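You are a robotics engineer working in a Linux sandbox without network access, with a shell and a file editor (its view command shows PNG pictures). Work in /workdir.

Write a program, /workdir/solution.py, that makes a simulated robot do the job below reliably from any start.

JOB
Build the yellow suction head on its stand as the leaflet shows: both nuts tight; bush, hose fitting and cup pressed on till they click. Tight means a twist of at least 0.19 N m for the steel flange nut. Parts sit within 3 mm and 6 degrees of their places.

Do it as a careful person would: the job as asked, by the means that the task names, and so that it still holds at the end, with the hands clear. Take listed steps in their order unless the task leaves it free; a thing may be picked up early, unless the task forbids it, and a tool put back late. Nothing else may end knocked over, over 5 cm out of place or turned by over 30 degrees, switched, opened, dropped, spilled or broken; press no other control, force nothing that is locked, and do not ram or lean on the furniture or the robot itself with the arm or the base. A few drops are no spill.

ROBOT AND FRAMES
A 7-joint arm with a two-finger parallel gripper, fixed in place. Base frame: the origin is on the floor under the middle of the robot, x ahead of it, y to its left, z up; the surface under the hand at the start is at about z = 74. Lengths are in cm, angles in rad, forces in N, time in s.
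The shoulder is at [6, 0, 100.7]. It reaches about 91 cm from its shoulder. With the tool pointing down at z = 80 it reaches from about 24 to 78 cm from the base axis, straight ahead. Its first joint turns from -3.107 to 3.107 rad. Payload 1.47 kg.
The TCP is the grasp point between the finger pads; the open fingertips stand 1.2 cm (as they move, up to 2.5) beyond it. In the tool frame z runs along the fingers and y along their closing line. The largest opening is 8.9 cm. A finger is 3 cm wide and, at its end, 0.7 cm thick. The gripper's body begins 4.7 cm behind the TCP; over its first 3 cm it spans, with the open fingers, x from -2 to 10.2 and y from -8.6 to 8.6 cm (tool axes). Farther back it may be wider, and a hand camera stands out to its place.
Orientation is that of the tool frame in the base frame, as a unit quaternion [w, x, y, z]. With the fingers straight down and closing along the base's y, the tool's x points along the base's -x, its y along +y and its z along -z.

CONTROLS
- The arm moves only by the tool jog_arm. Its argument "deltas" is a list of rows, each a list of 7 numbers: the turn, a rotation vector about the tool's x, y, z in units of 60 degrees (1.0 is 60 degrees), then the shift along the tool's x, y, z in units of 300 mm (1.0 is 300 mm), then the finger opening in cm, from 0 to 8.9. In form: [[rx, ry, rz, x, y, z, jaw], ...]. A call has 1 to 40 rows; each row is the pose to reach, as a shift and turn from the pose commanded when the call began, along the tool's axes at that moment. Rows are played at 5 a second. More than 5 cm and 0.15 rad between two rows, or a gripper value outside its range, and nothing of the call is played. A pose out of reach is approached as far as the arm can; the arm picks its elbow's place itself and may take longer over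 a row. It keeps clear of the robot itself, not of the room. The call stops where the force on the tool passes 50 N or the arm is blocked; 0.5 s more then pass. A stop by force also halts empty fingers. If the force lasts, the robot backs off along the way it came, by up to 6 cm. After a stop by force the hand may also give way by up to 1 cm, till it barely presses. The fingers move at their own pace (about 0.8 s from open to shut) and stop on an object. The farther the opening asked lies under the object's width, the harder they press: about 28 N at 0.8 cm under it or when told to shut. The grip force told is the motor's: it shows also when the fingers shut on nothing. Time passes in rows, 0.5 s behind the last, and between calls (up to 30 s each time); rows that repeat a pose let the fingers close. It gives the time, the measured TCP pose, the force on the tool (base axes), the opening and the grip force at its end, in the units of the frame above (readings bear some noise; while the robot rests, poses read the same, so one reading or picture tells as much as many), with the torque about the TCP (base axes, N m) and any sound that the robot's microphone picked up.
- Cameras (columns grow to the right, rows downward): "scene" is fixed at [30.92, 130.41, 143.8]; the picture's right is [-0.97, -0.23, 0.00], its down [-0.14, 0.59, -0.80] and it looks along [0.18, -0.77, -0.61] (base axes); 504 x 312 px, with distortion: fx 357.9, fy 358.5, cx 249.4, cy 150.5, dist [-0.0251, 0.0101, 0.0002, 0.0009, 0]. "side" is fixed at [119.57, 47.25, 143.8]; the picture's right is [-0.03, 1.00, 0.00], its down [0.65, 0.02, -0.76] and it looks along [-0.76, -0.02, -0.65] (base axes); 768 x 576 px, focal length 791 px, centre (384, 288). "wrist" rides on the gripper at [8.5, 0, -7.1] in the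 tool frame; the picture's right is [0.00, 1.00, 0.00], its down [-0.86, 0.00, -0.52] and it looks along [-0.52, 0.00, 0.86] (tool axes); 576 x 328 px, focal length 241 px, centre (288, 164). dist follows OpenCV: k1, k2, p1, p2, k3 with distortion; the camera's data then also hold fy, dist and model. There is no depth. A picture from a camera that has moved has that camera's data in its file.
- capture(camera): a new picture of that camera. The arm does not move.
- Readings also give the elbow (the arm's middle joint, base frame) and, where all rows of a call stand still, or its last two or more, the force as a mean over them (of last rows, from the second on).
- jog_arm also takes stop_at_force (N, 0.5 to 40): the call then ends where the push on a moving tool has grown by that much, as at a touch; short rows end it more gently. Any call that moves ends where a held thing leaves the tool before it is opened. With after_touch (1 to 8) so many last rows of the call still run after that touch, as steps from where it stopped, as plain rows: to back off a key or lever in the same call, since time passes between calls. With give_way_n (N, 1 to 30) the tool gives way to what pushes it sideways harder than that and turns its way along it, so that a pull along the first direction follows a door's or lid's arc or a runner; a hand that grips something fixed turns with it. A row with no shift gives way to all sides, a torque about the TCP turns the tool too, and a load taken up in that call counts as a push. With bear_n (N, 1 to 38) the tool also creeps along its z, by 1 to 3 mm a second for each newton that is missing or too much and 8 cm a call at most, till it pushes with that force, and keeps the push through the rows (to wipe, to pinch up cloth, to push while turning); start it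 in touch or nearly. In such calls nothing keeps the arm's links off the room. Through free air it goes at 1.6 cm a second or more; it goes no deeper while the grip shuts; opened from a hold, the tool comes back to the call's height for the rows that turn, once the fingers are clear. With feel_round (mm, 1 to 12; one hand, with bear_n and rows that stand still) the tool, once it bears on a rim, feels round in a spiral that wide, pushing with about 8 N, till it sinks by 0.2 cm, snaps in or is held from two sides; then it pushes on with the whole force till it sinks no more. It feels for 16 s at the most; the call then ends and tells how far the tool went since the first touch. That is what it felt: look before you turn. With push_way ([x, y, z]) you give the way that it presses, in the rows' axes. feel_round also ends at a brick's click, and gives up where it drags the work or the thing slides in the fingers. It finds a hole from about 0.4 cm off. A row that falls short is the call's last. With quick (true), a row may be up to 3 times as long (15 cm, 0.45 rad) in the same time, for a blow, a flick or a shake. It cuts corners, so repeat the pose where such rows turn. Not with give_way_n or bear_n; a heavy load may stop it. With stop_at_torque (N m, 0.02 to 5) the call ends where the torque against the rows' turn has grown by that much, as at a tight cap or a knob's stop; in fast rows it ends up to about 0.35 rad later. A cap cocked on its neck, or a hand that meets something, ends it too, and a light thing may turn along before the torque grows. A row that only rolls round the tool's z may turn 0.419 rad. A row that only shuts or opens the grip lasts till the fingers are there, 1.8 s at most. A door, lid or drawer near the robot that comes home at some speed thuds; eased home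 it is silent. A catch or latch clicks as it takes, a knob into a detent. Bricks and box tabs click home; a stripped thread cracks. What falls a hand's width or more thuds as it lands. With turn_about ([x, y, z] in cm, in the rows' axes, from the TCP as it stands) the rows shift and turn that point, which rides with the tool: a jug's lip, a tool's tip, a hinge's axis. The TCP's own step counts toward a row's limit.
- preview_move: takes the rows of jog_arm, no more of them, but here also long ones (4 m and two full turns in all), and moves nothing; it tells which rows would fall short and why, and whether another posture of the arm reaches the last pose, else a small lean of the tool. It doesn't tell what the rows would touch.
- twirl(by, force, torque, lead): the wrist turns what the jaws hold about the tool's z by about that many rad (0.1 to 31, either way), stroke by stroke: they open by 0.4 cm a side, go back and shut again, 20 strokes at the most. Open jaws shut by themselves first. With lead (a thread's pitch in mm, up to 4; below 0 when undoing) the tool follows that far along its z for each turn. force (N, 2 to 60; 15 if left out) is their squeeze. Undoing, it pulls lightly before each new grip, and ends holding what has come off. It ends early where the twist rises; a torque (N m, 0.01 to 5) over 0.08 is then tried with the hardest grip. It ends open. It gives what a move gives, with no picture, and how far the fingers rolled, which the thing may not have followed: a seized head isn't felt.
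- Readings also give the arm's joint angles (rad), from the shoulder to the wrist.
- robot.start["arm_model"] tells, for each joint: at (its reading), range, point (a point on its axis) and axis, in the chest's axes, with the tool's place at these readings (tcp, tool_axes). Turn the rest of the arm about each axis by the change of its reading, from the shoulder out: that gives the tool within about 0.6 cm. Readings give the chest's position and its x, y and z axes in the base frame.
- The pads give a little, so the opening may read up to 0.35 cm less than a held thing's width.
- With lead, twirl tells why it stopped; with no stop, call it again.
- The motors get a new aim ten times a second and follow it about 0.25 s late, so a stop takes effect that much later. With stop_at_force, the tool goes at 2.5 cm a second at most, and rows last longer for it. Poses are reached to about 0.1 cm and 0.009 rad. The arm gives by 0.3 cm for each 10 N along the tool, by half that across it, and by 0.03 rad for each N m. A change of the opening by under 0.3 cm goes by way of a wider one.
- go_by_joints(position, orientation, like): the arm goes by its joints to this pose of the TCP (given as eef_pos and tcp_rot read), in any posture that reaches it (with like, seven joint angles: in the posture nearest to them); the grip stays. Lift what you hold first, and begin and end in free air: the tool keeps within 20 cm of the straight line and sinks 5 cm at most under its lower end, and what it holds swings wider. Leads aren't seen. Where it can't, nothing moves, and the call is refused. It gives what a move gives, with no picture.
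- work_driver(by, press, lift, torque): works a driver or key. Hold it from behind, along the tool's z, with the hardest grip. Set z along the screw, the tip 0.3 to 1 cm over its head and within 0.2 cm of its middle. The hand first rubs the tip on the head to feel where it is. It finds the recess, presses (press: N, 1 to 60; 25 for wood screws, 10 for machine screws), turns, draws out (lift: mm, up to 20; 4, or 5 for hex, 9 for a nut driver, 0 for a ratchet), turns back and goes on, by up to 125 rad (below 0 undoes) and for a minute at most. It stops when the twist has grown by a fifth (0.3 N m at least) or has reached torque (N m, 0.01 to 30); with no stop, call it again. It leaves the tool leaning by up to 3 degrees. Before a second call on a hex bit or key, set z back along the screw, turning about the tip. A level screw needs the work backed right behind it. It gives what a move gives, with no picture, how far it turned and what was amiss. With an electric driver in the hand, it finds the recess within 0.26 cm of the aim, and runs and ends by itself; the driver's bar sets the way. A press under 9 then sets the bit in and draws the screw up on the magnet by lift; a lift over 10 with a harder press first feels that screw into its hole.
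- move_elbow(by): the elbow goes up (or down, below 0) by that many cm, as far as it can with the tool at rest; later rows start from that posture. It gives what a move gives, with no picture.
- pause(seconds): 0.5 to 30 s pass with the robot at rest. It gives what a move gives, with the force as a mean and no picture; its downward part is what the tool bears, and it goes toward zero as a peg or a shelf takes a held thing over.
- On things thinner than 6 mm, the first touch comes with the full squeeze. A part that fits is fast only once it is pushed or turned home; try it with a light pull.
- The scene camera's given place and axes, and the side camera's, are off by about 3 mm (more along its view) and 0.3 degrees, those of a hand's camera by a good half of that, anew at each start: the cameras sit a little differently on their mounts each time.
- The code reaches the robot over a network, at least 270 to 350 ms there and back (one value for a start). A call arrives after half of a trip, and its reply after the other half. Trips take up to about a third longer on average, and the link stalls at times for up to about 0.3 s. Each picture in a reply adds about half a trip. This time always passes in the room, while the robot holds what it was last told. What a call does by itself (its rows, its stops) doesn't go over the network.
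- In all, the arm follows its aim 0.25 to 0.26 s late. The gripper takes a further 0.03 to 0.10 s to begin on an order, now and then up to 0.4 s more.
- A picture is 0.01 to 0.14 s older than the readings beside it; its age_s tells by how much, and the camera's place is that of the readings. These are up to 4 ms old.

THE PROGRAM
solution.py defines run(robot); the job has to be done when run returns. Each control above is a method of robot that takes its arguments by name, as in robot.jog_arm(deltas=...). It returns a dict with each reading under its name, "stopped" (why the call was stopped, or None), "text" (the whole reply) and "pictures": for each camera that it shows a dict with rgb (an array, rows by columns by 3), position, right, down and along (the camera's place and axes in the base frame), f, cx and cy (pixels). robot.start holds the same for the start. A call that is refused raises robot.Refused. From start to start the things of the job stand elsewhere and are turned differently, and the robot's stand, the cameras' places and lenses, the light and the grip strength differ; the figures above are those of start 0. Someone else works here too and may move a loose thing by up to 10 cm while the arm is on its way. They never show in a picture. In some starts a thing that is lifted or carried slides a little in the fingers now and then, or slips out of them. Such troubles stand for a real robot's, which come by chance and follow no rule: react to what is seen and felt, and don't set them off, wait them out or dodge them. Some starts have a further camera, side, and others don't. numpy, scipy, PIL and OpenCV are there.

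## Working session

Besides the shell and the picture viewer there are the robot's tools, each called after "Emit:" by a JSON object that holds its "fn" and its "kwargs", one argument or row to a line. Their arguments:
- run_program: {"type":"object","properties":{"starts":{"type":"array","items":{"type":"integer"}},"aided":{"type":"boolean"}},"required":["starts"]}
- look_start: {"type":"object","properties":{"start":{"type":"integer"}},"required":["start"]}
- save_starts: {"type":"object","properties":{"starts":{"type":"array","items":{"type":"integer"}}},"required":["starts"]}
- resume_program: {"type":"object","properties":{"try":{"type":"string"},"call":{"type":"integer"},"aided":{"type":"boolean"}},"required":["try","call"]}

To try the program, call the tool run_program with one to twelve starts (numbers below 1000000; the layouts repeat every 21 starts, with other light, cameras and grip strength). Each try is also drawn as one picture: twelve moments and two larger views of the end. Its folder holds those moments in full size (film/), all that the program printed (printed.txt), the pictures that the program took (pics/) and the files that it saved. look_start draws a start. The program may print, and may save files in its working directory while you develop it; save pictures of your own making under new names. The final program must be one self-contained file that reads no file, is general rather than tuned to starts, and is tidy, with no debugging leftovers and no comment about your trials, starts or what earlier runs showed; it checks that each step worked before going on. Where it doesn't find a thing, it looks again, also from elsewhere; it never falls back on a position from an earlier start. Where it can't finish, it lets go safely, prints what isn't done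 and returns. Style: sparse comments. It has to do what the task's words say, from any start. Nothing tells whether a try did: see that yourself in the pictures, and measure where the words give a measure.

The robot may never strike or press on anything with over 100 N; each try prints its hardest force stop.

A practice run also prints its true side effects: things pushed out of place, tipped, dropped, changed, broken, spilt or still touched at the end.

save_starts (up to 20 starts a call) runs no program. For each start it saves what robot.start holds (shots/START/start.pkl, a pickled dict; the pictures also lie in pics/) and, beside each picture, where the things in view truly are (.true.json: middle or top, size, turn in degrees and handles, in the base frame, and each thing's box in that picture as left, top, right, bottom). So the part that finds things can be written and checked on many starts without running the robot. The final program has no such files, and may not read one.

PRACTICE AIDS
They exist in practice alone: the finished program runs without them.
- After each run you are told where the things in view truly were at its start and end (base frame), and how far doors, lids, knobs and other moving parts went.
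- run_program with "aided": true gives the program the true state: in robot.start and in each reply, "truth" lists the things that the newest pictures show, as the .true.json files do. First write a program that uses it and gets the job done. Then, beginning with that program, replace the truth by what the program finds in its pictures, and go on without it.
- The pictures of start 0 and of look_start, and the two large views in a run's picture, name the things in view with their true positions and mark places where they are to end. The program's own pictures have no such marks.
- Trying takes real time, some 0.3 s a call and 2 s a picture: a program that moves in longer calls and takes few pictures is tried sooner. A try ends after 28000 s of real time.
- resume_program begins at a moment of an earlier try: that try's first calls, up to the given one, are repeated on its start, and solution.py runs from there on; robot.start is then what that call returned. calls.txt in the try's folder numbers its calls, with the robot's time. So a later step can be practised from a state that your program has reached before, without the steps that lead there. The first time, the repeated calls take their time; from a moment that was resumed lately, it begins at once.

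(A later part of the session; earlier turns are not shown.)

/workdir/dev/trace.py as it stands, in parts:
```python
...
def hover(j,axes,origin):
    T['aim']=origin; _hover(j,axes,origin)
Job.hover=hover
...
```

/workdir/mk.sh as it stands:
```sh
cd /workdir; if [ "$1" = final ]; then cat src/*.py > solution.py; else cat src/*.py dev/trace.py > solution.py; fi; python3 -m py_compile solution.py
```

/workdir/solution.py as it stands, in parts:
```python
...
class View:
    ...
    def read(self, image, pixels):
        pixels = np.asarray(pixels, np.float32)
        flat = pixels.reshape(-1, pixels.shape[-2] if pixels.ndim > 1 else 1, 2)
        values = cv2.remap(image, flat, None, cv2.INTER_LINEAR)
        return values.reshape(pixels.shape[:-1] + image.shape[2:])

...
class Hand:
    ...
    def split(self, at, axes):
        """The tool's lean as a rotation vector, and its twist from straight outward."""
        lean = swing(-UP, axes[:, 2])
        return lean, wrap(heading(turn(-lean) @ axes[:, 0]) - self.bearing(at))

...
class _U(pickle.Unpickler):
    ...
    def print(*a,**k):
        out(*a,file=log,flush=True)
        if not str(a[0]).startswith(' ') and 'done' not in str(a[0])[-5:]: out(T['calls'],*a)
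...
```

Emit:
{"fn": "run_program", "kwargs": {
  "starts": [312,313,314,315,316,317,318,319,320,331,328,352]
}}

```text
start 312: the program ran to its end; ended at 796 s after 329 calls; force stops 0; side effects: none; picture: runs/030_start312/film.png
truly, at the start (base frame, cm): flange disc middle [48.8, 21.1, 75.2], turned -98.0 degrees; suction arm middle [28.9, 50.6, 76.1], turned 45.0 degrees; cup stem middle [57.1, 43.1, 76.1], turned -162.0 degrees; steel flange nut middle [32.0, 40.2, 75.5], turned 56.0 degrees; steel flange nut middle [44.6, 51.0, 75.1], turned -49.0 degrees; guide bush middle [64.2, 34.5, 75.0], turned -171.0 degrees; hose fitting middle [56.7, 24.2, 76.2], turned 160.0 degrees; suction cup middle [55.9, 30.5, 75.9], turned 78.0 degrees; flange stand middle [42.3, 40.7, 78.7], turned -45.0 degrees; suction head board middle [41.7, 38.2, 75.5], turned -45.0 degrees
truly, at the end (base frame, cm): flange disc middle [51.2, 26.2, 75.2], turned -90.0 degrees; suction arm middle [28.9, 50.6, 76.1], turned 45.0 degrees; cup stem middle [57.1, 43.1, 76.1], turned -162.0 degrees; steel flange nut middle [32.0, 40.2, 75.5], turned 56.0 degrees; steel flange nut middle [44.6, 51.0, 75.1], turned -49.0 degrees; guide bush middle [64.2, 34.5, 75.0], turned -171.0 degrees; hose fitting middle [56.7, 24.2, 76.2], turned 160.0 degrees; suction cup middle [55.9, 30.5, 75.9], turned 78.0 degrees; flange stand middle [42.3, 40.7, 78.7], turned -45.0 degrees; suction head board middle [41.7, 38.2, 75.5], turned -45.0 degrees; grey spacer middle [63.9, 47.5, 74.8], turned -45.0 degrees; riser block middle [57.4, 14.6, 75.4], turned -43.0 degrees; metal card middle [69.1, 46.7, 74.3], turned -45.0 degrees; metal card middle [69.1, 46.7, 74.2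], turned -45.0 degrees; metal card middle [69.1, 46.6, 74.0], turned -45.0 degrees; grey spacer middle [68.1, 51.7, 74.8], turned -45.0 degrees
54 the flange disc has to be gripped anew
97 the flange disc has to be gripped anew
140 the flange disc has to be gripped anew
142 the flange disc has left the fingers
149 looking for the flange disc
189 the flange disc has to be gripped anew
232 the flange disc has to be gripped anew
272 the flange disc has to be gripped anew
315 the flange disc has to be gripped anew
315 gave up on the flange disc; not done: flange disc, suction arm, flange nut, flange nut, hose fitting, guide bush, cup stem, suction cup

start 313: the program ran to its end; ended at 808 s after 359 calls; force stops 0; side effects: none; picture: runs/030_start313/film.png
truly, at the start (base frame, cm): flange disc middle [50.5, 22.3, 75.2], turned -35.0 degrees; suction arm middle [28.9, 50.6, 76.1], turned 45.0 degrees; cup stem middle [59.8, 34.1, 76.9], turned 132.0 degrees; steel flange nut middle [27.1, 37.7, 75.1], turned 174.0 degrees; steel flange nut middle [34.8, 35.5, 75.5], turned -45.0 degrees; guide bush middle [43.3, 27.0, 75.8], turned -45.0 degrees; hose fitting middle [49.7, 43.9, 76.2], turned -37.0 degrees; suction cup middle [57.7, 42.1, 75.1], turned 5.0 degrees; suction head leaflet middle [12.0, 66.7, 85.1], turned -45.0 degrees; flange stand middle [42.3, 40.7, 78.7], turned -45.0 degrees
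truly, at the end (base frame, cm): flange disc middle [51.9, 24.1, 75.2], turned -60.0 degrees; suction arm middle [28.9, 50.6, 76.1], turned 45.0 degrees; cup stem middle [59.8, 34.1, 76.9], turned 132.0 degrees; steel flange nut middle [27.1, 37.7, 75.1], turned 174.0 degrees; steel flange nut middle [34.8, 35.5, 75.5], turned -45.0 degrees; guide bush middle [43.3, 27.0, 75.8], turned -45.0 degrees; hose fitting middle [49.7, 43.9, 76.2], turned -37.0 degrees; suction cup middle [57.7, 42.1, 75.1], turned 5.0 degrees; flange stand middle [42.3, 40.7, 78.7], turned -45.0 degrees; suction head board middle [41.7, 38.2, 75.5], turned -45.0 degrees; grey spacer middle [63.9, 47.5, 74.8], turned -45.0 degrees; riser block middle [57.4, 14.6, 75.4], turned -43.0 degrees; metal card middle [69.1, 46.7, 74.3], turned -45.0 degrees; metal card middle [69.1, 46.7, 74.2], turned -45.0 degrees; metal card middle [69.1, 46.7, 74.1], turned -46.0 degrees; metal card middle [69.1, 46.6, 74.0], turned -45.0 degrees
54 the flange disc has to be gripped anew
97 the flange disc has to be gripped anew
138 the flange disc has to be gripped anew
181 the flange disc has to be gripped anew
224 the flange disc has to be gripped anew
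267 the flange disc has to be gripped anew
306 the flange disc has to be gripped anew
348 the flange disc has to be gripped anew
348 gave up on the flange disc; not done: flange disc, suction arm, flange nut, flange nut, hose fitting, guide bush, cup stem, suction cup

start 314: the program ran to its end; ended at 843 s after 348 calls; force stops 0; side effects: none; picture: runs/030_start314/film.png
truly, at the start (base frame, cm): flange disc middle [43.5, 36.4, 75.2], turned -35.0 degrees; suction arm middle [21.8, 64.7, 76.1], turned 45.0 degrees; cup stem middle [37.7, 69.5, 76.1], turned -130.0 degrees; steel flange nut middle [34.3, 41.6, 75.5], turned 59.0 degrees; steel flange nut middle [55.7, 44.7, 75.5], turned -28.0 degrees; guide bush middle [49.5, 57.8, 75.0], turned -9.0 degrees; hose fitting middle [50.5, 38.6, 76.2], turned 135.0 degrees; suction cup middle [39.1, 64.1, 75.1], turned 115.0 degrees; riser block middle [50.3, 28.7, 75.4], turned -43.0 degrees; suction head board middle [34.6, 52.3, 75.5], turned -45.0 degrees; jig plate middle [65.3, 22.8, 77.1], turned -45.0 degrees; flange stand middle [35.3, 54.8, 78.7], turned -45.0 degrees; card jig board middle [65.0, 21.9, 75.1], turned -45.0 degrees
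truly, at the end (base frame, cm): flange disc middle [44.1, 39.0, 75.2], turned -90.0 degrees; suction arm middle [21.8, 64.7, 76.1], turned 45.0 degrees; cup stem middle [37.7, 69.5, 76.1], turned -130.0 degrees; steel flange nut middle [34.4, 41.6, 75.5], turned 59.0 degrees; steel flange nut middle [55.7, 44.7, 75.5], turned -28.0 degrees; guide bush middle [49.5, 57.8, 75.0], turned -9.0 degrees; hose fitting middle [50.5, 38.6, 76.2], turned 135.0 degrees; suction cup middle [39.1, 64.1, 75.1], turned 115.0 degrees; flange stand middle [35.3, 54.8, 78.7], turned -45.0 degrees; suction head board middle [34.6, 52.3, 75.5], turned -45.0 degrees; grey spacer middle [56.8, 61.6, 74.8], turned -45.0 degrees; riser block middle [50.3, 28.7, 75.4], turned -43.0 degrees; metal card middle [62.0, 60.8, 74.3], turned -45.0 degrees; grey spacer middle [61.0, 65.8, 74.8], turned -45.0 degrees
55 the flange disc has to be gripped anew
88 the flange disc has to be gripped anew
131 the flange disc has to be gripped anew
174 the flange disc has to be gripped anew
215 the flange disc has to be gripped anew
240 the flange disc isn't where it was
247 looking for the flange disc
291 the flange disc has to be gripped anew
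334 the flange disc has to be gripped anew
334 gave up on the flange disc; not done: flange disc, suction arm, flange nut, flange nut, hose fitting, guide bush, cup stem, suction cup

start 315: the program ran to its end; ended at 794 s after 362 calls; force stops 0; side effects: none; picture: runs/030_start315/film.png
truly, at the start (base frame, cm): flange disc middle [57.6, 22.3, 75.2], turned -35.0 degrees; suction arm middle [36.0, 50.6, 76.1], turned 45.0 degrees; cup stem middle [67.0, 30.9, 76.9], turned 95.0 degrees; steel flange nut middle [41.6, 36.6, 75.5], turned 57.0 degrees; steel flange nut middle [59.3, 43.7, 75.1], turned 134.0 degrees; guide bush middle [47.6, 27.0, 75.8], turned 26.0 degrees; hose fitting middle [65.6, 39.9, 75.4], turned -94.0 degrees; suction cup middle [72.2, 36.0, 75.1], turned -57.0 degrees; riser block middle [64.5, 14.6, 75.4], turned -43.0 degrees
truly, at the end (base frame, cm): flange disc middle [56.2, 26.9, 75.2], turned -90.0 degrees; suction arm middle [36.0, 50.6, 76.1], turned 45.0 degrees; cup stem middle [67.0, 30.9, 76.9], turned 95.0 degrees; steel flange nut middle [41.6, 36.6, 75.5], turned 57.0 degrees; steel flange nut middle [59.3, 43.7, 75.1], turned 134.0 degrees; guide bush middle [47.6, 27.0, 75.8], turned 26.0 degrees; hose fitting middle [65.6, 39.9, 75.4], turned -94.0 degrees; suction cup middle [72.2, 36.0, 75.1], turned -57.0 degrees; flange stand middle [49.4, 40.7, 78.7], turned -45.0 degrees; suction head board middle [48.8, 38.2, 75.5], turned -45.0 degrees; grey spacer middle [71.0, 47.5, 74.8], turned -45.0 degrees; riser block middle [64.5, 14.6, 75.4], turned -43.0 degrees; metal card middle [76.2, 46.7, 74.3], turned -45.0 degrees; metal card middle [76.2, 46.7, 74.2], turned -45.0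 degrees; metal card middle [76.2, 46.7, 74.1], turned -46.0 degrees; metal card middle [76.2, 46.6, 74.0], turned -45.0 degrees
55 the flange disc has to be gripped anew
99 the flange disc has to be gripped anew
139 the flange disc has to be gripped anew
182 the flange disc has to be gripped anew
224 the flange disc has to be gripped anew
265 the flange disc has to be gripped anew
308 the flange disc has to be gripped anew
348 the flange disc has to be gripped anew
348 gave up on the flange disc; not done: flange disc, suction arm, flange nut, flange nut, hose fitting, guide bush, cup stem, suction cup

start 316: the program ran to its end; ended at 829 s after 358 calls; force stops 0; side effects: none; picture: runs/030_start316/film.png
truly, at the start (base frame, cm): flange disc middle [57.6, 22.3, 75.2], turned -35.0 degrees; suction arm middle [36.0, 50.6, 76.1], turned 45.0 degrees; cup stem middle [65.1, 31.4, 76.9], turned -96.0 degrees; steel flange nut middle [47.3, 31.2, 75.5], turned -4.0 degrees; steel flange nut middle [60.0, 44.1, 74.7], turned 116.0 degrees; guide bush middle [73.6, 34.5, 75.0], turned -81.0 degrees; hose fitting middle [62.1, 35.2, 76.2], turned -9.0 degrees; suction cup middle [54.1, 53.7, 75.1], turned -2.0 degrees; flange stand middle [49.4, 40.7, 78.7], turned -45.0 degrees; suction head board middle [48.8, 38.2, 75.5], turned -45.0 degrees
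truly, at the end (base frame, cm): flange disc middle [56.0, 26.8, 75.2], turned -90.0 degrees; suction arm middle [36.0, 50.6, 76.1], turned 45.0 degrees; cup stem middle [65.1, 31.4, 76.9], turned -96.0 degrees; steel flange nut middle [47.3, 31.2, 75.5], turned -4.0 degrees; steel flange nut middle [60.0, 44.1, 74.7], turned 116.0 degrees; guide bush middle [73.6, 34.5, 75.0], turned -81.0 degrees; hose fitting middle [62.1, 35.2, 76.2], turned -9.0 degrees; suction cup middle [54.1, 53.7, 75.1], turned -2.0 degrees; flange stand middle [49.4, 40.7, 78.7], turned -45.0 degrees; suction head board middle [48.8, 38.2, 75.5], turned -45.0 degrees; riser block middle [64.5, 14.6, 75.4], turned -43.0 degrees; metal card middle [76.2, 46.7, 74.3], turned -45.0 degrees
39 the flange disc isn't where it was
46 looking for the flange disc
91 the flange disc has to be gripped anew
132 the flange disc has to be gripped anew
175 the flange disc has to be gripped anew
218 the flange disc has to be gripped anew
261 the flange disc has to be gripped anew
304 the flange disc has to be gripped anew
344 the flange disc has to be gripped anew
344 gave up on the flange disc; not done: flange disc, suction arm, flange nut, flange nut, hose fitting, guide bush, cup stem, suction cup

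start 317: the program ran to its end; ended at 809 s after 360 calls; force stops 0; side effects: none; picture: runs/030_start317/film.png
truly, at the start (base frame, cm): flange disc middle [50.5, 29.4, 75.2], turned -35.0 degrees; suction arm middle [28.9, 57.6, 76.1], turned 45.0 degrees; cup stem middle [62.3, 40.9, 76.1], turned 20.0 degrees; steel flange nut middle [45.0, 55.7, 75.5], turned -43.0 degrees; steel flange nut middle [52.6, 54.1, 74.7], turned 7.0 degrees; guide bush middle [42.4, 31.7, 75.8], turned -128.0 degrees; hose fitting middle [52.0, 40.0, 76.2], turned -104.0 degrees; suction cup middle [34.9, 40.6, 75.9], turned -79.0 degrees; flange stand middle [42.3, 47.7, 78.7], turned -45.0 degrees; suction head board middle [41.7, 45.3, 75.5], turned -45.0 degrees; riser block middle [57.4, 21.7, 75.4], turned -43.0 degrees; grey spacer middle [63.9, 54.6, 74.8], turned -45.0 degrees; metal card middle [69.1, 53.8, 74.3], turned -45.0 degrees; metal card middle [69.1, 53.7, 74.0], turned -45.0 degrees
truly, at the end (base frame, cm): flange disc middle [48.9, 34.0, 75.2], turned -90.0 degrees; suction arm middle [28.9, 57.6, 76.1], turned 45.0 degrees; cup stem middle [62.3, 40.9, 76.1], turned 20.0 degrees; steel flange nut middle [45.0, 55.7, 75.5], turned -43.0 degrees; steel flange nut middle [52.6, 54.1, 74.7], turned 7.0 degrees; guide bush middle [42.4, 31.7, 75.8], turned -128.0 degrees; hose fitting middle [52.0, 40.0, 76.2], turned -104.0 degrees; suction cup middle [34.9, 40.6, 75.9], turned -79.0 degrees; flange stand middle [42.3, 47.7, 78.7], turned -45.0 degrees; suction head board middle [41.7, 45.3, 75.5], turned -45.0 degrees; grey spacer middle [63.9, 54.6, 74.8], turned -45.0 degrees; riser block middle [57.4, 21.7, 75.4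], turned -43.0 degrees; metal card middle [69.1, 53.8, 74.3], turned -45.0 degrees; metal card middle [69.1, 53.7, 74.0], turned -45.0 degrees; grey spacer middle [68.1, 58.7, 74.8], turned -45.0 degrees
55 the flange disc has to be gripped anew
98 the flange disc has to be gripped anew
139 the flange disc has to be gripped anew
182 the flange disc has to be gripped anew
223 the flange disc has to be gripped anew
263 the flange disc has to be gripped anew
306 the flange disc has to be gripped anew
346 the flange disc has to be gripped anew
346 gave up on the flange disc; not done: flange disc, suction arm, flange nut, flange nut, hose fitting, guide bush, cup stem, suction cup

start 318: the program ran to its end; ended at 817 s after 356 calls; force stops 0; side effects: none; picture: runs/030_start318/film.png
truly, at the start (base frame, cm): flange disc middle [50.5, 36.4, 75.2], turned -35.0 degrees; suction arm middle [28.9, 64.7, 76.1], turned 45.0 degrees; cup stem middle [65.0, 49.9, 76.1], turned -99.0 degrees; steel flange nut middle [30.5, 53.9, 75.5], turned -45.0 degrees; steel flange nut middle [59.1, 46.8, 75.5], turned -44.0 degrees; guide bush middle [40.9, 40.3, 75.8], turned -45.0 degrees; hose fitting middle [57.2, 50.7, 76.2], turned 47.0 degrees; suction cup middle [39.0, 45.4, 75.9], turned -45.0 degrees; flange stand middle [42.3, 54.8, 78.7], turned -45.0 degrees; suction head board middle [41.7, 52.3, 75.5], turned -45.0 degrees
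truly, at the end (base frame, cm): flange disc middle [49.2, 41.0, 75.2], turned 0.0 degrees; suction arm middle [28.9, 64.7, 76.1], turned 45.0 degrees; cup stem middle [65.0, 49.9, 76.1], turned -99.0 degrees; steel flange nut middle [30.5, 53.9, 75.5], turned -45.0 degrees; steel flange nut middle [59.1, 46.8, 75.5], turned -44.0 degrees; guide bush middle [40.9, 40.2, 75.8], turned -45.0 degrees; hose fitting middle [57.2, 50.7, 76.2], turned 47.0 degrees; suction cup middle [39.0, 45.4, 75.9], turned -45.0 degrees; flange stand middle [42.3, 54.8, 78.7], turned -45.0 degrees; suction head board middle [41.7, 52.3, 75.5], turned -45.0 degrees; grey spacer middle [63.9, 61.6, 74.8], turned -45.0 degrees; riser block middle [57.4, 28.7, 75.4], turned -43.0 degrees; metal card middle [69.1, 60.8, 74.3], turned -45.0 degrees; metal card middle [69.1, 60.7, 74.0], turned -45.0 degrees; grey spacer middle [68.1, 65.8, 74.8], turned -45.0 degrees
54 the flange disc has to be gripped anew
81 the flange disc isn't where it was
88 looking for the flange disc
133 the flange disc has to be gripped anew
176 the flange disc has to be gripped anew
216 the flange disc has to be gripped anew
258 the flange disc has to be gripped anew
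299 the flange disc has to be gripped anew
342 the flange disc has to be gripped anew
342 gave up on the flange disc; not done: flange disc, suction arm, flange nut, flange nut, hose fitting, guide bush, cup stem, suction cup

start 319: the program ran to its end; ended at 860 s after 352 calls; force stops 0; side effects: none; picture: runs/030_start319/film.png
truly, at the start (base frame, cm): flange disc middle [43.5, 29.3, 75.2], turned -35.0 degrees; suction arm middle [21.8, 57.6, 76.1], turned 45.0 degrees; cup stem middle [53.2, 45.6, 74.8], turned -5.0 degrees; steel flange nut middle [40.2, 59.9, 74.7], turned -27.0 degrees; steel flange nut middle [27.7, 42.6, 75.5], turned -45.0 degrees; guide bush middle [36.2, 34.1, 75.8], turned -45.0 degrees; hose fitting middle [42.3, 53.9, 75.4], turned -178.0 degrees; suction cup middle [32.0, 38.3, 75.9], turned -45.0 degrees; suction head leaflet middle [5.0, 73.7, 85.1], turned -45.0 degrees; flange stand middle [35.3, 47.7, 78.7], turned -45.0 degrees; suction head board middle [34.6, 45.3, 75.5], turned -45.0 degrees
truly, at the end (base frame, cm): flange disc middle [44.9, 32.5, 75.2], turned -60.0 degrees; suction arm middle [21.8, 57.6, 76.1], turned 45.0 degrees; cup stem middle [53.2, 45.6, 74.8], turned -5.0 degrees; steel flange nut middle [40.2, 59.9, 74.7], turned -27.0 degrees; steel flange nut middle [27.7, 42.6, 75.5], turned -45.0 degrees; guide bush middle [36.2, 34.1, 75.8], turned -45.0 degrees; hose fitting middle [42.3, 53.9, 75.4], turned -178.0 degrees; suction cup middle [32.0, 38.3, 75.9], turned -45.0 degrees; flange stand middle [35.3, 47.7, 78.7], turned -45.0 degrees; suction head board middle [34.6, 45.3, 75.5], turned -45.0 degrees; grey spacer middle [56.8, 54.5, 74.8], turned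 -45.0 degrees; riser block middle [50.3, 21.6, 75.4], turned -43.0 degrees; metal card middle [62.0, 53.7, 74.3], turned -45.0 degrees; grey spacer middle [61.0, 58.7, 74.8], turned -45.0 degrees
45 the flange disc has left the fingers
52 looking for the flange disc
97 the flange disc has to be gripped anew
140 the flange disc has to be gripped anew
175 the flange disc has to be gripped anew
215 the flange disc has to be gripped anew
255 the flange disc has to be gripped anew
298 the flange disc has to be gripped anew
341 the flange disc has to be gripped anew
341 gave up on the flange disc; not done: flange disc, suction arm, flange nut, flange nut, hose fitting, guide bush, cup stem, suction cup

start 320: the program ran to its end; ended at 771 s after 340 calls; force stops 0; side effects: none; picture: runs/030_start320/film.png
truly, at the start (base frame, cm): flange disc middle [54.1, 18.8, 75.2], turned -35.0 degrees; suction arm middle [32.4, 47.0, 76.1], turned 45.0 degrees; cup stem middle [53.3, 27.2, 76.9], turned -127.0 degrees; steel flange nut middle [30.3, 35.6, 75.5], turned -28.0 degrees; steel flange nut middle [45.9, 23.6, 75.5], turned -60.0 degrees; guide bush middle [42.2, 27.8, 75.8], turned -175.0 degrees; hose fitting middle [51.3, 44.0, 75.4], turned -115.0 degrees; suction cup middle [64.8, 28.5, 75.9], turned -14.0 degrees; riser block middle [60.9, 11.1, 75.4], turned -43.0 degrees; jig plate middle [75.9, 5.1, 77.1], turned -45.0 degrees; card jig board middle [75.7, 4.3, 75.1], turned -45.0 degrees; brass clamp nut middle [81.2, -10.0, 75.5], turned -45.0 degrees
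truly, at the end (base frame, cm): flange disc middle [62.6, 39.0, 74.4], turned -60.0 degrees; suction arm middle [32.4, 47.0, 76.1], turned 45.0 degrees; cup stem middle [53.3, 27.2, 76.9], turned -127.0 degrees; steel flange nut middle [30.3, 35.6, 75.5], turned -28.0 degrees; steel flange nut middle [45.9, 23.6, 75.5], turned -60.0 degrees; guide bush middle [42.2, 27.8, 75.8], turned -175.0 degrees; hose fitting middle [51.3, 44.0, 75.4], turned -115.0 degrees; suction cup middle [64.8, 28.5, 75.9], turned -14.0 degrees; flange stand middle [45.9, 37.1, 78.7], turned -45.0 degrees; suction head board middle [45.2, 34.7, 75.5], turned -45.0 degrees; grey spacer middle [67.4, 43.9, 74.8], turned -45.0 degrees; riser block middle [60.9, 11.1, 75.4], turned -43.0 degrees; metal card middle [72.6, 43.2, 74.3], turned -45.0 degrees; grey spacer middle [71.6, 48.1, 74.8], turned -45.0 degrees
52 the flange disc has to be gripped anew
96 the flange disc has to be gripped anew
131 the flange disc has to be gripped anew
170 the flange disc has to be gripped anew
209 the flange disc has to be gripped anew
247 the flange disc has to be gripped anew
286 the flange disc has to be gripped anew
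326 the flange disc has to be gripped anew
326 gave up on the flange disc; not done: flange disc, suction arm, flange nut, flange nut, hose fitting, guide bush, cup stem, suction cup

start 331: the program ran to its end; ended at 816 s after 348 calls; force stops 0; side effects: none; picture: runs/030_start331/film.png
truly, at the start (base frame, cm): flange disc middle [50.5, 29.4, 75.2], turned -35.0 degrees; suction arm middle [28.9, 57.6, 76.1], turned 45.0 degrees; cup stem middle [63.6, 44.4, 76.1], turned -123.0 degrees; steel flange nut middle [27.6, 45.5, 75.5], turned -132.0 degrees; steel flange nut middle [57.2, 44.8, 75.1], turned 153.0 degrees; guide bush middle [51.4, 52.3, 75.0], turned 78.0 degrees; hose fitting middle [62.7, 37.7, 76.2], turned -115.0 degrees; suction cup middle [38.7, 36.9, 75.9], turned -69.0 degrees; flange stand middle [42.3, 47.7, 78.7], turned -45.0 degrees; suction head board middle [41.7, 45.3, 75.5], turned -45.0 degrees; suction head leaflet middle [12.0, 73.7, 85.1], turned -45.0 degrees
truly, at the end (base frame, cm): flange disc middle [44.9, 41.5, 76.4], turned 148.0 degrees; suction arm middle [28.9, 57.6, 76.1], turned 45.0 degrees; cup stem middle [63.6, 44.4, 76.1], turned -123.0 degrees; steel flange nut middle [27.6, 45.5, 75.5], turned -132.0 degrees; steel flange nut middle [57.2, 44.9, 75.1], turned 154.0 degrees; guide bush middle [51.4, 52.3, 75.0], turned 78.0 degrees; hose fitting middle [62.7, 37.7, 76.2], turned -115.0 degrees; suction cup middle [38.7, 36.9, 75.9], turned -69.0 degrees; suction head board middle [41.7, 45.3, 75.5], turned -45.0 degrees; riser block middle [57.4, 21.7, 75.4], turned -43.0 degrees; flange stand middle [42.3, 47.7, 78.7], turned -45.0 degrees; grey spacer middle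 [63.9, 54.6, 74.8], turned -45.0 degrees; metal card middle [69.1, 53.8, 74.3], turned -45.0 degrees; metal card middle [69.1, 53.7, 74.0], turned -45.0 degrees; metal card middle [69.1, 53.8, 74.2], turned -45.0 degrees; jig plate middle [72.3, 15.7, 77.1], turned -45.0 degrees
54 the flange disc has to be gripped anew
95 the flange disc has to be gripped anew
137 the flange disc has to be gripped anew
180 the flange disc has to be gripped anew
215 the flange disc has left the fingers
222 looking for the flange disc
266 the flange disc has to be gripped anew
306 the flange disc has to be gripped anew
346 the flange disc has to be gripped anew
346 gave up on the flange disc; not done: flange disc, suction arm, flange nut, flange nut, hose fitting, guide bush, cup stem, suction cup
348 the flange disc has left the fingers

start 328: the program ran to its end; ended at 770 s after 358 calls; force stops 0; side effects: none; picture: runs/030_start328/film.png
truly, at the start (base frame, cm): flange disc middle [47.0, 32.9, 75.2], turned -35.0 degrees; suction arm middle [25.4, 61.2, 76.1], turned 45.0 degrees; cup stem middle [49.6, 45.7, 76.9], turned 132.0 degrees; steel flange nut middle [24.0, 49.0, 75.5], turned 58.0 degrees; steel flange nut middle [33.4, 46.2, 75.5], turned -127.0 degrees; guide bush middle [46.1, 57.2, 75.1], turned 133.0 degrees; hose fitting middle [39.0, 36.5, 76.2], turned 172.0 degrees; suction cup middle [56.9, 42.7, 75.9], turned 164.0 degrees; riser block middle [53.9, 25.2, 75.4], turned -43.0 degrees; suction head board middle [38.2, 48.8, 75.5], turned -45.0 degrees; flange stand middle [38.8, 51.3, 78.7], turned -45.0 degrees; jig plate middle [68.8, 19.3, 77.1], turned -45.0 degrees; card jig board middle [68.6, 18.4, 75.1],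 turned -45.0 degrees; grey spacer middle [60.4, 58.1, 74.8], turned -45.0 degrees; metal card middle [65.5, 57.3, 74.3], turned -45.0 degrees; metal card middle [65.6, 57.3, 74.2], turned -45.0 degrees
truly, at the end (base frame, cm): flange disc middle [45.6, 37.5, 75.2], turned -30.0 degrees; suction arm middle [25.4, 61.2, 76.1], turned 45.0 degrees; cup stem middle [49.6, 45.7, 76.9], turned 132.0 degrees; steel flange nut middle [24.0, 49.0, 75.5], turned 58.0 degrees; steel flange nut middle [33.4, 46.2, 75.5], turned -127.0 degrees; guide bush middle [46.1, 57.2, 75.1], turned 133.0 degrees; hose fitting middle [39.0, 36.5, 76.2], turned 172.0 degrees; suction cup middle [56.9, 42.7, 75.9], turned 164.0 degrees; flange stand middle [38.8, 51.3, 78.7], turned -45.0 degrees; suction head board middle [38.2, 48.8, 75.5], turned -45.0 degrees; grey spacer middle [60.4, 58.1, 74.8], turned -45.0 degrees; riser block middle [53.9, 25.2, 75.4], turned -43.0 degrees; metal card middle [65.5, 57.3, 74.3], turned -45.0 degrees; metal card middle [65.6, 57.3, 74.2], turned -45.0 degrees; metal card middle [65.6, 57.3, 74.1], turned -46.0 degrees; metal card middle [65.6, 57.2, 74.0], turned -45.0 degrees
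50 the flange disc has to be gripped anew
93 the flange disc has to be gripped anew
136 the flange disc has to be gripped anew
179 the flange disc has to be gripped anew
220 the flange disc has to be gripped anew
262 the flange disc has to be gripped anew
304 the flange disc has to be gripped anew
344 the flange disc has to be gripped anew
344 gave up on the flange disc; not done: flange disc, suction arm, flange nut, flange nut, hose fitting, guide bush, cup stem, suction cup

start 352: the program ran to its end; ended at 802 s after 347 calls; force stops 0; side effects: none; picture: runs/030_start352/film.png
truly, at the start (base frame, cm): flange disc middle [50.6, 29.3, 75.2], turned -35.0 degrees; suction arm middle [28.9, 57.6, 76.1], turned 45.0 degrees; cup stem middle [63.7, 44.4, 76.1], turned -123.0 degrees; steel flange nut middle [27.6, 45.5, 75.5], turned -132.0 degrees; steel flange nut middle [57.3, 44.8, 75.1], turned 153.0 degrees; guide bush middle [51.4, 52.3, 75.0], turned 78.0 degrees; hose fitting middle [62.7, 37.7, 76.2], turned -115.0 degrees; suction cup middle [38.7, 36.9, 75.9], turned -69.0 degrees; flange stand middle [42.4, 47.7, 78.7], turned -45.0 degrees; suction head board middle [41.7, 45.3, 75.5], turned -45.0 degrees; riser block middle [57.4, 21.6, 75.4], turned -43.0 degrees; grey spacer middle [63.9, 54.5, 74.8], turned -45.0 degrees
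truly, at the end (base frame, cm): flange disc middle [49.1, 34.1, 75.2], turned -119.0 degrees; suction arm middle [28.9, 57.6, 76.1], turned 45.0 degrees; cup stem middle [63.7, 44.4, 76.1], turned -123.0 degrees; steel flange nut middle [27.6, 45.5, 75.5], turned -132.0 degrees; steel flange nut middle [57.3, 44.8, 75.1], turned 154.0 degrees; guide bush middle [51.4, 52.3, 75.0], turned 78.0 degrees; hose fitting middle [62.7, 37.7, 76.2], turned -115.0 degrees; suction cup middle [38.8, 36.9, 75.9], turned -69.0 degrees; flange stand middle [42.4, 47.7, 78.7], turned -45.0 degrees; suction head board middle [41.7, 45.3, 75.5], turned -45.0 degrees; grey spacer middle [63.9, 54.5, 74.8], turned -45.0 degrees; riser block middle [57.4, 21.6, 75.4], turned -43.0 degrees; metal card middle [69.1, 53.7, 74.3], turned -45.0 degrees; metal card middle [69.2, 53.8, 74.2], turned -45.0 degrees; metal card middle [69.2, 53.7, 74.1], turned -46.0 degrees; metal card middle [69.2, 53.6, 74.0], turned -45.0 degrees
55 the flange disc has to be gripped anew
97 the flange disc has to be gripped anew
136 the flange disc has to be gripped anew
163 the flange disc isn't where it was
170 looking for the flange disc
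214 the flange disc has to be gripped anew
255 the flange disc has to be gripped anew
295 the flange disc has to be gripped anew
333 the flange disc has to be gripped anew
333 gave up on the flange disc; not done: flange disc, suction arm, flange nut, flange nut, hose fitting, guide bush, cup stem, suction cup
```

```bash
cd /workdir; sed -i "s/T\['aim'\]=origin; _hover(j,axes,origin)/T['aim']=origin; return _hover(j,axes,origin)/" dev/trace.py; grep -n "_travel(j\|_recover(s)\|_build(j" dev/trace.py; sed -n 5,22p runs/030_start313/log.txt | cut -c1-150; for r in 314 318 352; do echo == $r; grep -v '^      \. ' runs/030_start$r/log.txt | grep -B7 -A4 "isn't where it was" | cut -c1-170; done; for r in 312 331; do echo == $r;  grep -v '^      \. ' runs/030_start$r/log.txt | grep -B4 -A3 "has left" | cut -c1-170; done
```

```text
66:    _recover(s)
85:    _travel(j,at,axes,jaw)
103:    _build(j,step)
  [36 115s] inspect <disc [23.3  -7.19  0.82] t0 m0.74> -> [<disc [23.31 -7.19  0.78] t0 m0.78> [v13 v14 v15]] cpu0
  [36 115s] transfer <plan rho0 o[0.   0.   1.38] take lean0 tw13 8.0 put lean0 tw-23 8.0 end[0.  0.  5.8] t0> cpu7
  [45 139s] take w6.79 o[0.04 0.   1.35] q[ 0.8   0.36 -0.34  2.12  0.17  0.69 -0.36] cpu0
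      . [0.05 0.03 1.22] n16
  [47 144s] fit_held v17 <disc [ 0.04  0.02 10.13] t0 m0.61> d[-0.01 -0.   -0.06] a0.2 m0 0.45 cpu1
      . [-0.02 -0.07  0.66] n3
      . [0.01 0.04 0.33] n2
      . [0.05 0.04 0.08] n1
      . [-0.07 -0.03 -0.01] n1
      . [ 0.06 -0.06 -0.04] n1
      . [0.   0.04 0.09] n1
      . [-0.05  0.03 -0.04] n1
the flange disc has to be gripped anew
      . [ 0.04 -0.11  1.27] n17
  [57 159s] fit_held v18 <disc [23.   -5.15  2.81] t1 m0.77> d[-0.06 -0.02  0.04] a0.2 m0 0.72 cpu1
      . [-0.06 -0.02  0.63] n3
      . [-0.04  0.01  0.31] n2
      . [0.03 0.07 0.11] n1
== 314
  [208 510s] fit_held v52 <disc [-0.09 -0.08 10.04] t1 m0.51> d[-0.04  0.03 -0.03] a0.3 m0 0.42 cpu1
the flange disc has to be gripped anew
  [218 526s] fit_held v53 <disc [22.08 -4.92  3.07] t0 m0.74> d[-0.01  0.01 -0.01] a0.3 m0 0.73 cpu1
    [224] jog_a {'stop_at_force': 2} at[21.99 -4.88  2.22] F[-0.2  0.2  0. ] w6.78 row 11: touch 
  [232 556s] on_seat v56 <disc [-0.19 -0.06  5.66] t4 m0.27> NONE o[32.17 58.01 74.7 ] arm  cpu1
  [238 572s] inspect <disc [22.   -5.    0.78] t0 m1.00> -> [<disc [22.02 -4.93  0.78] t0 m0.76> [v57 v58 v59]] cpu0
  [238 572s] transfer <plan rho0 o[0.   0.   1.38] take lean0 tw-1 8.0 put lean0 tw-6 8.0 end[0.  0.  5.8] t0> cpu7
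the flange disc isn't where it was
  [247 603s] on_seat v63 <disc [-0.14 -0.06  5.48] t4 m0.31> NONE o[32.17 58.01 74.7 ] arm  cpu1
looking for the flange disc
  [267 640s] take_stock <disc [19.32 -3.52  0.84] t0 m0.72> < arm [-12.02  -7.2    1.77] t0 m0.69> <ting [26.67 -0.7   1.48] t0 m0.66> <bush [12.39 12.17  0.2 ] t179 m0.5
  [273 685s] inspect <disc [19.32 -3.52  0.84] t0 m0.72> -> [<disc [19.36 -3.53  0.78] t0 m0.73> [v74 v75 v76]] cpu0
== 318
  [47 142s] fit_held v17 <disc [ 0.07  0.18 10.39] t0 m0.55> d[ 0.02  0.09 -0.02] a0.2 m0 0.39 cpu1
the flange disc has to be gripped anew
  [57 158s] fit_held v18 <disc [19.17 -5.09  2.82] t0 m0.79> d[-0.1   0.05  0.08] a0.4 m0 0.62 cpu1
    [65] jog_a {'stop_at_force': 2} at[18.78 -4.95  2.14] F[-0.2  0.3  0.4] w6.76 row 11: touch 
  [73 189s] on_seat v21 <disc [0.06 0.01 5.27] t2 m0.40> NONE o[39.23 57.94 74.77] arm  cpu1
  [79 204s] inspect <disc [19.   -5.    0.78] t0 m1.00> -> [<disc [18.88 -4.93  0.78] t0 m0.76> [v22 v23 v24]] cpu0
  [79 204s] transfer <plan rho0 o[0.   0.   1.38] take lean0 tw31 8.0 put lean0 tw-30 8.0 end[0.  0.  5.8] t0> cpu6
the flange disc isn't where it was
  [88 231s] on_seat v28 <disc [0.09 0.01 5.26] t2 m0.40> NONE o[39.23 57.94 74.77] arm  cpu1
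looking for the flange disc
  [109 276s] take_stock <disc [21.68 -4.93  0.8 ] t0 m0.77> < arm [-12.02  -7.21   1.71] t0 m0.70> <bush [ 13.83 -11.32   0.96] t1 m0.72> <ting [17.91  7.59  1.51] t0 m0.
  [115 321s] inspect <disc [21.68 -4.93  0.8 ] t0 m0.77> -> [<disc [21.67 -4.94  0.78] t0 m0.76> [v39 v40 v41]] cpu0
== 352
  [129 311s] fit_held v35 <disc [ 0.05 -0.07 10.09] t0 m0.59> d[-0.03  0.08 -0.03] a0.5 m0 0.31 cpu1
the flange disc has to be gripped anew
  [139 325s] fit_held v36 <disc [19.04 -4.96  2.77] t0 m0.76> d[-0.    0.05  0.03] a0.2 m0 0.65 cpu1
    [147] jog_a {'stop_at_force': 2} at[18.99 -4.91  2.19] F[0.1 0.1 0.8] w6.74 row 11: touch 
  [155 356s] on_seat v39 <disc [ 0.11 -0.01  5.26] t2 m0.40> NONE o[39.23 50.86 74.72] arm  cpu1
  [161 370s] inspect <disc [19.   -5.    0.78] t0 m1.00> -> [<disc [19.02 -4.95  0.78] t0 m0.78> [v40 v41 v42]] cpu0
  [161 370s] transfer <plan rho0 o[0.   0.   1.38] take lean0 tw-43 8.0 put lean0 tw-17 8.0 end[0.  0.  5.8] t0> cpu7
the flange disc isn't where it was
  [170 400s] on_seat v46 <disc [0.1  0.03 5.27] t1 m0.40> NONE o[39.23 50.86 74.72] arm  cpu1
looking for the flange disc
  [190 437s] take_stock <disc [21.52 -6.43  0.79] t0 m0.79> < arm [-12.    -7.2    1.81] t0 m0.71> <ting [26.02  7.31  1.45] t0 m0.73> <bush [7.66 9.63 0.23] t1 m0.71> <s
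  [196 481s] inspect <disc [21.52 -6.43  0.79] t0 m0.79> -> [<disc [21.53 -6.41  0.78] t0 m0.78> [v57 v58 v59]] cpu0
== 312
  [131 332s] take w6.81 o[0.02 0.   1.34] q[ 0.32  0.41  0.21  2.03 -0.13  0.71  0.35] cpu0
  [133 336s] fit_held v35 <disc [-0.07  0.1  10.08] t0 m0.60> d[ 0.04 -0.07  0.03] a0.4 m0 0.35 cpu1
the flange disc has to be gripped anew
    [142] jog_a {} at[20.67 -3.98 13.06] F[-0.1 -0.8 -1.3] w5.43 heard: thud | row 13: the held thing left the tool 
the flange disc has left the fingers
  [149 370s] on_seat v38 <disc [0.08 0.01 5.26] t1 m0.42> NONE o[39.12 43.86 74.71] arm  cpu1
looking for the flange disc
  [169 409s] take_stock <disc [12.04 -2.2   2.04] t0 m0.69> < arm [-12.    -7.21   1.78] t0 m0.71> <ting [26.31 -1.48  1.53] t0 m0.68> <bush [24.35 11.13  0.21] t179 m0.6
== 331
  [205 476s] inspect <disc [19.   -5.    0.78] t0 m1.00> -> [<disc [19.04 -4.96  0.78] t0 m0.75> [v49 v50 v51]] cpu0
  [205 476s] transfer <plan rho0 o[0.   0.   1.38] take lean0 tw-43 8.0 put lean0 tw-17 8.0 end[0.  0.  5.8] t0> cpu7
  [214 501s] take w6.76 o[-0.09  0.    1.46] q[ 0.85  0.48 -0.2   1.91  0.14  0.76  0.67] cpu0
    [215] jog_a {} at[ 0.92  0.06 11.68] F[-0.2  1.6 -0.5] w5.51 row 13: the held thing left the tool 
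the flange disc has left the fingers
  [222 520s] on_seat v55 <disc [-0.07 -0.01  5.41] t3 m0.37> NONE o[39.21 50.88 74.71] arm  cpu1
looking for the flange disc
  [242 556s] take_stock <disc [11.   -0.43  2.03] t0 m0.64> < arm [-12.01  -7.21   1.81] t0 m0.68> <ting [26.01  7.3   1.47] t1 m0.70> <bush [7.63 9.61 0.26] t0 m0.68> <s
--
  [342 804s] fit_held v88 <disc [ 0.1   0.02 10.11] t0 m0.50> d[ 0.    0.06 -0.05] a0.1 m0 0.41 cpu1
the flange disc has to be gripped anew
gave up on the flange disc; not done: flange disc, suction arm, flange nut, flange nut, hose fitting, guide bush, cup stem, suction cup
    [348] jog_a {} at[18.83 -5.11 12.59] F[-0.9 -0.3 -2.5] w5.52 heard: thud | row 12: the held thing left the tool 
the flange disc has left the fingers
```

```bash
cd /workdir && grep -h "fit_held" runs/030*/log.txt | sed -E 's/.* m(0\.[0-9]+)> d(.*) cpu.*/\1/' | sort -n | awk '{a[NR]=$1} END{print NR, a[1],a[2],a[3],a[5],a[10],a[int(NR/2)],a[NR]}'; grep -h "take w" runs/030*/log.txt | sed -E 's/.*take (w[0-9.]+).*/\1/' | sort | uniq -c; grep -h "touch" runs/030*/log.txt | grep -v "w0.0" | cut -c1-110 | head -20
```

```text
174 0.50 0.50 0.51 0.52 0.53 0.64 0.80
      1 w6.73
      7 w6.74
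     14 w6.75
     17 w6.76
      6 w6.77
     12 w6.78
     10 w6.79
      8 w6.8
      9 w6.81
      7 w6.82
  [31 102s] touch_base [ 0.    0.   -0.07] cpu0
    [65] jog_a {'stop_at_force': 2} at[21.01 -4.05  2.21] F[-0.2  0.   0.2] w6.74 row 9: touch 
    [108] jog_a {'stop_at_force': 2} at[21.01 -4.02  2.29] F[-0.7  0.6  0.5] w6.8 row 11: touch 
    [200] jog_a {'stop_at_force': 2} at[21.06 -4.03  2.16] F[-0.1 -0.3  0.4] w6.8 row 9: touch 
    [240] jog_a {'stop_at_force': 2} at[21.07 -3.96  2.35] F[ 0.1 -0.5  0.4] w6.76 row 11: touch 
    [283] jog_a {'stop_at_force': 2} at[21.18 -4.02  2.2 ] F[ 0.1 -0.5 -0.3] w6.81 row 10: touch 
    [326] jog_a {'stop_at_force': 2} at[20.98 -3.99  2.23] F[ 0.7  0.6 -0.2] w6.78 row 11: touch 
  [30 99s] touch_base [ 0.    0.   -0.06] cpu0
    [65] jog_a {'stop_at_force': 2} at[22.96 -5.    2.14] F[-0.5  0.8  0.3] w6.79 row 10: touch 
    [108] jog_a {'stop_at_force': 2} at[23.08 -4.95  2.15] F[-0.1  0.   0.7] w6.77 row 10: touch 
    [149] jog_a {'stop_at_force': 2} at[23.03 -4.91  2.28] F[ 0.6  0.  -0.3] w6.8 row 10: touch 
    [192] jog_a {'stop_at_force': 2} at[22.96 -5.1   2.24] F[-0.5 -0.2  0.1] w6.75 row 10: touch 
    [235] jog_a {'stop_at_force': 2} at[22.98 -4.87  2.21] F[-0.7 -0.1  0.5] w6.75 row 12: touch 
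    [278] jog_a {'stop_at_force': 2} at[23.06 -4.93  2.18] F[-0.4 -0.2  0.4] w6.76 row 11: touch 
    [317] jog_a {'stop_at_force': 2} at[23.07 -4.9   2.25] F[ 0.9 -0.1  0.3] w6.75 row 11: touch 
    [356] jog_a {'stop_at_force': 2} at[23.04 -4.95  2.19] F[ 0.9 -0.4  1. ] w6.75 row 10: touch 
  [31 102s] touch_base [ 0.    0.   -0.07] cpu0
    [99] jog_a {'stop_at_force': 2} at[21.9  -4.95  2.21] F[ 0.5 -0.1 -1.3] w6.76 row 11: touch 
    [142] jog_a {'stop_at_force': 2} at[21.95 -5.    2.1 ] F[ 0.4  0.6 -0.3] w6.79 row 11: touch 
    [185] jog_a {'stop_at_force': 2} at[21.94 -4.9   2.14] F[-0.7  0.2 -0.3] w6.82 row 10: touch 
```

```bash
cd /workdir && cp -r src /tmp/src_030 && sh mk.sh final && python3 - <<'EOF'
import ast,collections
s=open('solution.py').read(); t=ast.parse(s)
loads=collections.Counter(); stores={}
for n in ast.walk(t):
    if isinstance(n,ast.Name) and isinstance(n.ctx,ast.Load): loads[n.id]+=1
    if isinstance(n,ast.Attribute) and isinstance(n.ctx,ast.Load): loads[n.attr]+=1
for n in ast.walk(t):
    if isinstance(n,(ast.FunctionDef,ast.ClassDef)) and not loads[n.name] and not n.name.startswith('__'): print('unused def',n.name)
    if isinstance(n,ast.Attribute) and isinstance(n.ctx,ast.Store) and not loads[n.attr]: print('unused attr',n.attr)
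    if isinstance(n,(ast.Import,ast.ImportFrom)):
        for a in n.names:
            if not loads[a.asname or a.name]: print('unused import',a.name)
    if isinstance(n,ast.FunctionDef):
        L={x.id for x in ast.walk(n) if isinstance(x,ast.Name) and isinstance(x.ctx,ast.Load)}
        for x in ast.walk(n):
            if isinstance(x,ast.Name) and isinstance(x.ctx,ast.Store) and x.id not in L and x.id!='_': print('unused local',n.name,x.id)
            if isinstance(x,ast.arg) and x.arg not in L and x.arg!='self': print('unused arg',n.name,x.arg)
top={n.name for n in t.body if isinstance(n,(ast.FunctionDef,ast.ClassDef))}
for n in t.body:
    if isinstance(n,ast.Assign):
        for x in ast.walk(n):
            if isinstance(x,ast.Name) and isinstance(x.ctx,ast.Store) and not loads[x.id]: print('unused const',x.id)
for n in ast.walk(t):
    if isinstance(n,ast.FunctionDef):
        for x in ast.walk(n):
            nm=x.arg if isinstance(x,ast.arg) else x.id if isinstance(x,ast.Name) and isinstance(x.ctx,ast.Store) else None
            if nm in top: print('shadows',n.name,nm)
print(len(s.split('\n')),[ (w,sum(len(l)>w for l in s.split('\n'))) for w in (100,105,110,115,120)])
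for i,l in enumerate(s.split('\n')):
    if len(l)>108: print(i,len(l),l.strip()[:60])
EOF
grep -n "#" solution.py | cut -c1-140
```

```text
unused import partial
unused def run
shadows gap_under skin
shadows line swing
1797 [(100, 47), (105, 18), (110, 5), (115, 0), (120, 0)]
590 113 plan = cv2.GaussianBlur((plans / np.maximum(shown.sum(0), 1)
611 112 part = max([part] + [fit_plate(near, Part(kind, part.axes @ 
614 109 turns = [Part(DISC, part.axes @ yawed(a), part.origin) for a
727 112 feet = feet[(distance_to(surfaces, feet - 0.1 * UP) < 0.2) &
742 112 scores.append((score.max(), Part(kind, axes, origin + shifts
786 111 spots += [bench.world(x, y, BASE_TOP + 0.5) for x in (4, 6.2
930 109 if np.linalg.norm(at - self.at) < within and np.linalg.norm(
1323 109 self.bench.yaw + np.radians(side + shift), slant, (24, 28), 
316:        # The last column is the bloom that shifts every edge toward its dark side.
354:# The stand's frame: origin on the board under the flange's middle, x the way the head points.
807:NEAREST, FARTHEST = 15.0, 63.4  # The wrist's distance from the shoulder.
837:        self.offset = np.zeros(3)  # From the arm's readings to the places that the camera gives.
1227:# x and y in the stand's frame, the side that the camera looks from, and its slant in degrees.
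1232:NUT_PITCH, NUT_TORQUE, NUT_ROUND = 1.0, 0.28, 18  # mm, N m, rad
1233:# Where a part doesn't go on, it is tried a little to the side (x, y) and turned.
1236:TOPPLING = np.radians(105)  # Let go at this tilt, a part comes to lie on its side.
1618:            # A stem that sits askew in the fingers jams halfway; let go, it slides home.
```

```bash
cd /workdir && awk 'length>100{print FILENAME":"FNR": "$0}' src/*.py | sed 's#src/##'
```

```text
c_find.py:32: ARM = Kind("suction arm", Plate([(0, 0, 3.7), (*BUSH_HOLE, 1.6)], 0.95, [(*xy, 0.32) for xy in STUDS]
c_find.py:70: NEIGHBOURS = [block(-14, 14, 19.3, 70, 6.6), block(-30, 40, 36, 90, 14), block(13, 23, 18.4, 30, 0.9),
c_find.py:197:         contrast = cv2.filter2D(grey, -1, (outer / outer.sum() - inner / inner.sum()).astype(np.float32))
c_find.py:208:                 bench = guess.shifted(refine([view], lambda x: guess.shifted(x).bodies()[:3], np.zeros(4),
c_find.py:210:                 stand, board = support([view], bench.bodies()[:2]), support([view], bench.bodies()[2:3])
c_find.py:260:         plan = cv2.GaussianBlur((plans / np.maximum(shown.sum(0), 1)[..., None]).astype(np.float32), (0, 0), 0.8)
c_find.py:269:             mask[cells[:, 1] + half, cells[:, 0] + half] = -doubled((plate.along @ yawed(yaw).T)[:, :2])
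c_find.py:281:             part = max([part] + [fit_plate(near, Part(kind, part.axes @ lean, part.origin), rise=0.4, lean=0.05)
c_find.py:284:             turns = [Part(DISC, part.axes @ yawed(a), part.origin) for a in np.radians(np.arange(0, 180, 3))]
c_find.py:293:     low, high = min(part.kind.grip[0], 0), part.shape.high if part.kind is FITTING else part.kind.grip[1]
c_find.py:309:     fits = {"brass": brass > 0.25 - 0.22 * glare, "blue": blue > 0.04 or (dark > 0.5 and part.tilt > 1),
c_find.py:356:         origin = pivot + lean @ (part.origin - pivot) + x[0] * across + x[1] * sight + x[5] * closing
c_find.py:397:     feet = feet[(distance_to(surfaces, feet - 0.1 * UP) < 0.2) & (distance_to(blocking, feet + 0.6 * UP) > 0.3)]
c_find.py:410:                 sums = [sweep(v, (kind.shape, axes, origin), shifts - shifts.mean(0)) for v in views]
c_find.py:412:                 scores.append((score.max(), Part(kind, axes, origin + shifts[score.argmax()] - shifts.mean(0))))
c_find.py:433:                 blur = [cv2.GaussianBlur(x, (0, 0), 6) for x in (size ** 2, view.edges * size[..., None])]
c_find.py:436:             total = total + weight * np.sqrt(np.maximum(view.read(view.corners, view.project(points)), 0))
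c_find.py:456:         spots += [bench.world(x, y, BASE_TOP + 0.5) for x in (4, 6.2, 8.4, 10.6, 12.8) for y in (-2.2, 0, 2.2)]
d_hand.py:17:     return np.vstack([skin(box, 0.8 if k % 5 < 2 else 1.6) for k, box in enumerate(finger_boxes(opening))])
d_hand.py:126:             if np.linalg.norm(at - self.at) < within and np.linalg.norm(turn_of(self.axes.T @ axes)) < 0.007:
d_hand.py:144:             self.play([(self.at + s * shift, self.axes @ turn(s * spin)) for s in (0.25, 0.5, 0.75, 1)],
e_plan.py:28:             covered = np.mean((abs(touch[:, 0]) < 1.4) & (touch[:, 2] < tip - 0.05)) * np.ptp(stretch)
e_plan.py:30:                 cost = 2 * max(0, 1.1 - covered) + 2 * max(0, 0.65 - depth) + 0.4 * abs(x) + 0.05 * depth
e_plan.py:39:     left, right = (cloud[side * cloud[:, 1] > np.max(side * cloud[:, 1]) - 0.05] for side in (-1, 1))
e_plan.py:81:         near = ((self.solids[:, :2] + half > low[:2]) & (self.solids[:, :2] - half < high[:2])).all(1)
e_plan.py:118:         """The places (axes, origin, extra cost) that the arm can take a part to, the easiest first."""
e_plan.py:121:         return sorted((option for option in rated if option[0] < np.inf), key=lambda option: option[0])
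e_plan.py:161:         """The least level shift that brings the hand and the part out from under things, or None."""
e_plan.py:201:                     and self.gaps(fingers, reached, axes).min() > 1.5 and self.strain(reached, axes) < 2):
e_plan.py:208:         options = self.options(hold, [(pointing(yaw), at, 0) for yaw in np.radians(np.arange(0, 360, 15))])
e_plan.py:217:         points = np.vstack([BODY_POINTS, finger_points(hand.width)[::2], finger_points(opening)[::2]]
e_plan.py:228:             poses += hand.line(poses[-1], pose, 3.0 if pose[0][2] >= poses[-1][0][2] - 0.1 else 2.0, 0.13)
f_job.py:2:     """A part's seat in the stand's frame, and how far above it the part first meets what it goes on."""
f_job.py:12:          Step(FITTING, FITTING_HOLE, ARM_TOP + 0.55, 0.9), Step(BUSH, BUSH_HOLE, ARM_TOP + 0.1, 0.9),
f_job.py:68:             hand.play(self.planner().route(at, axes, hand.width if jaw is None else jaw, self.hold), jaw)
f_job.py:72:             if np.linalg.norm(hand.at - at) < 0.8 and np.linalg.norm(turn_of(hand.axes.T @ axes)) < 0.05:
f_job.py:102:                     self.mount, self.white = mount, np.median([view.white for view in views], axis=0)
f_job.py:111:                                             self.bench.yaw + np.radians(side + shift), slant, (24, 28), OPEN)
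f_job.py:129:         bench.parts += choose_parts(self.hints, [kind for kind in missing if not kind.flat], bench.parts)
f_job.py:247:         self.travel(hand.within(at + plan.aside + 3 * way, axes, far=64.5), axes, plan.open_at_start)
f_job.py:287:             self.hold.axes, self.hold.origin = hand.axes.T @ seen.axes, (seen.origin - hand.at) @ hand.axes
f_job.py:348:         return np.r_[(arm.origin + arm.axes[:, 0] * step.seat[0])[:2], self.bench.origin[2] + step.seat[2]]
f_job.py:353:         tilts = [tilt for tilt in (*kind.rests, TOPPLING) if part.tilt - 2.0 < tilt < part.tilt - 0.3]
f_job.py:416:         """The best fit of a step's part on or over its seat. Till the nuts hold it, the arm droops."""
f_job.py:426:             best = max([best] + [fit(views, guess) for guess in crooked], key=lambda part: part.merit)
f_job.py:542:                 elif self.unclicked(step) > 0 or self.hand.pops > pops or not self.seated(step, part):
f_job.py:566:             self.travel(self.bench.world(6, -3, 25), pointing(self.hand.bearing(self.bench.origin)), OPEN)
```

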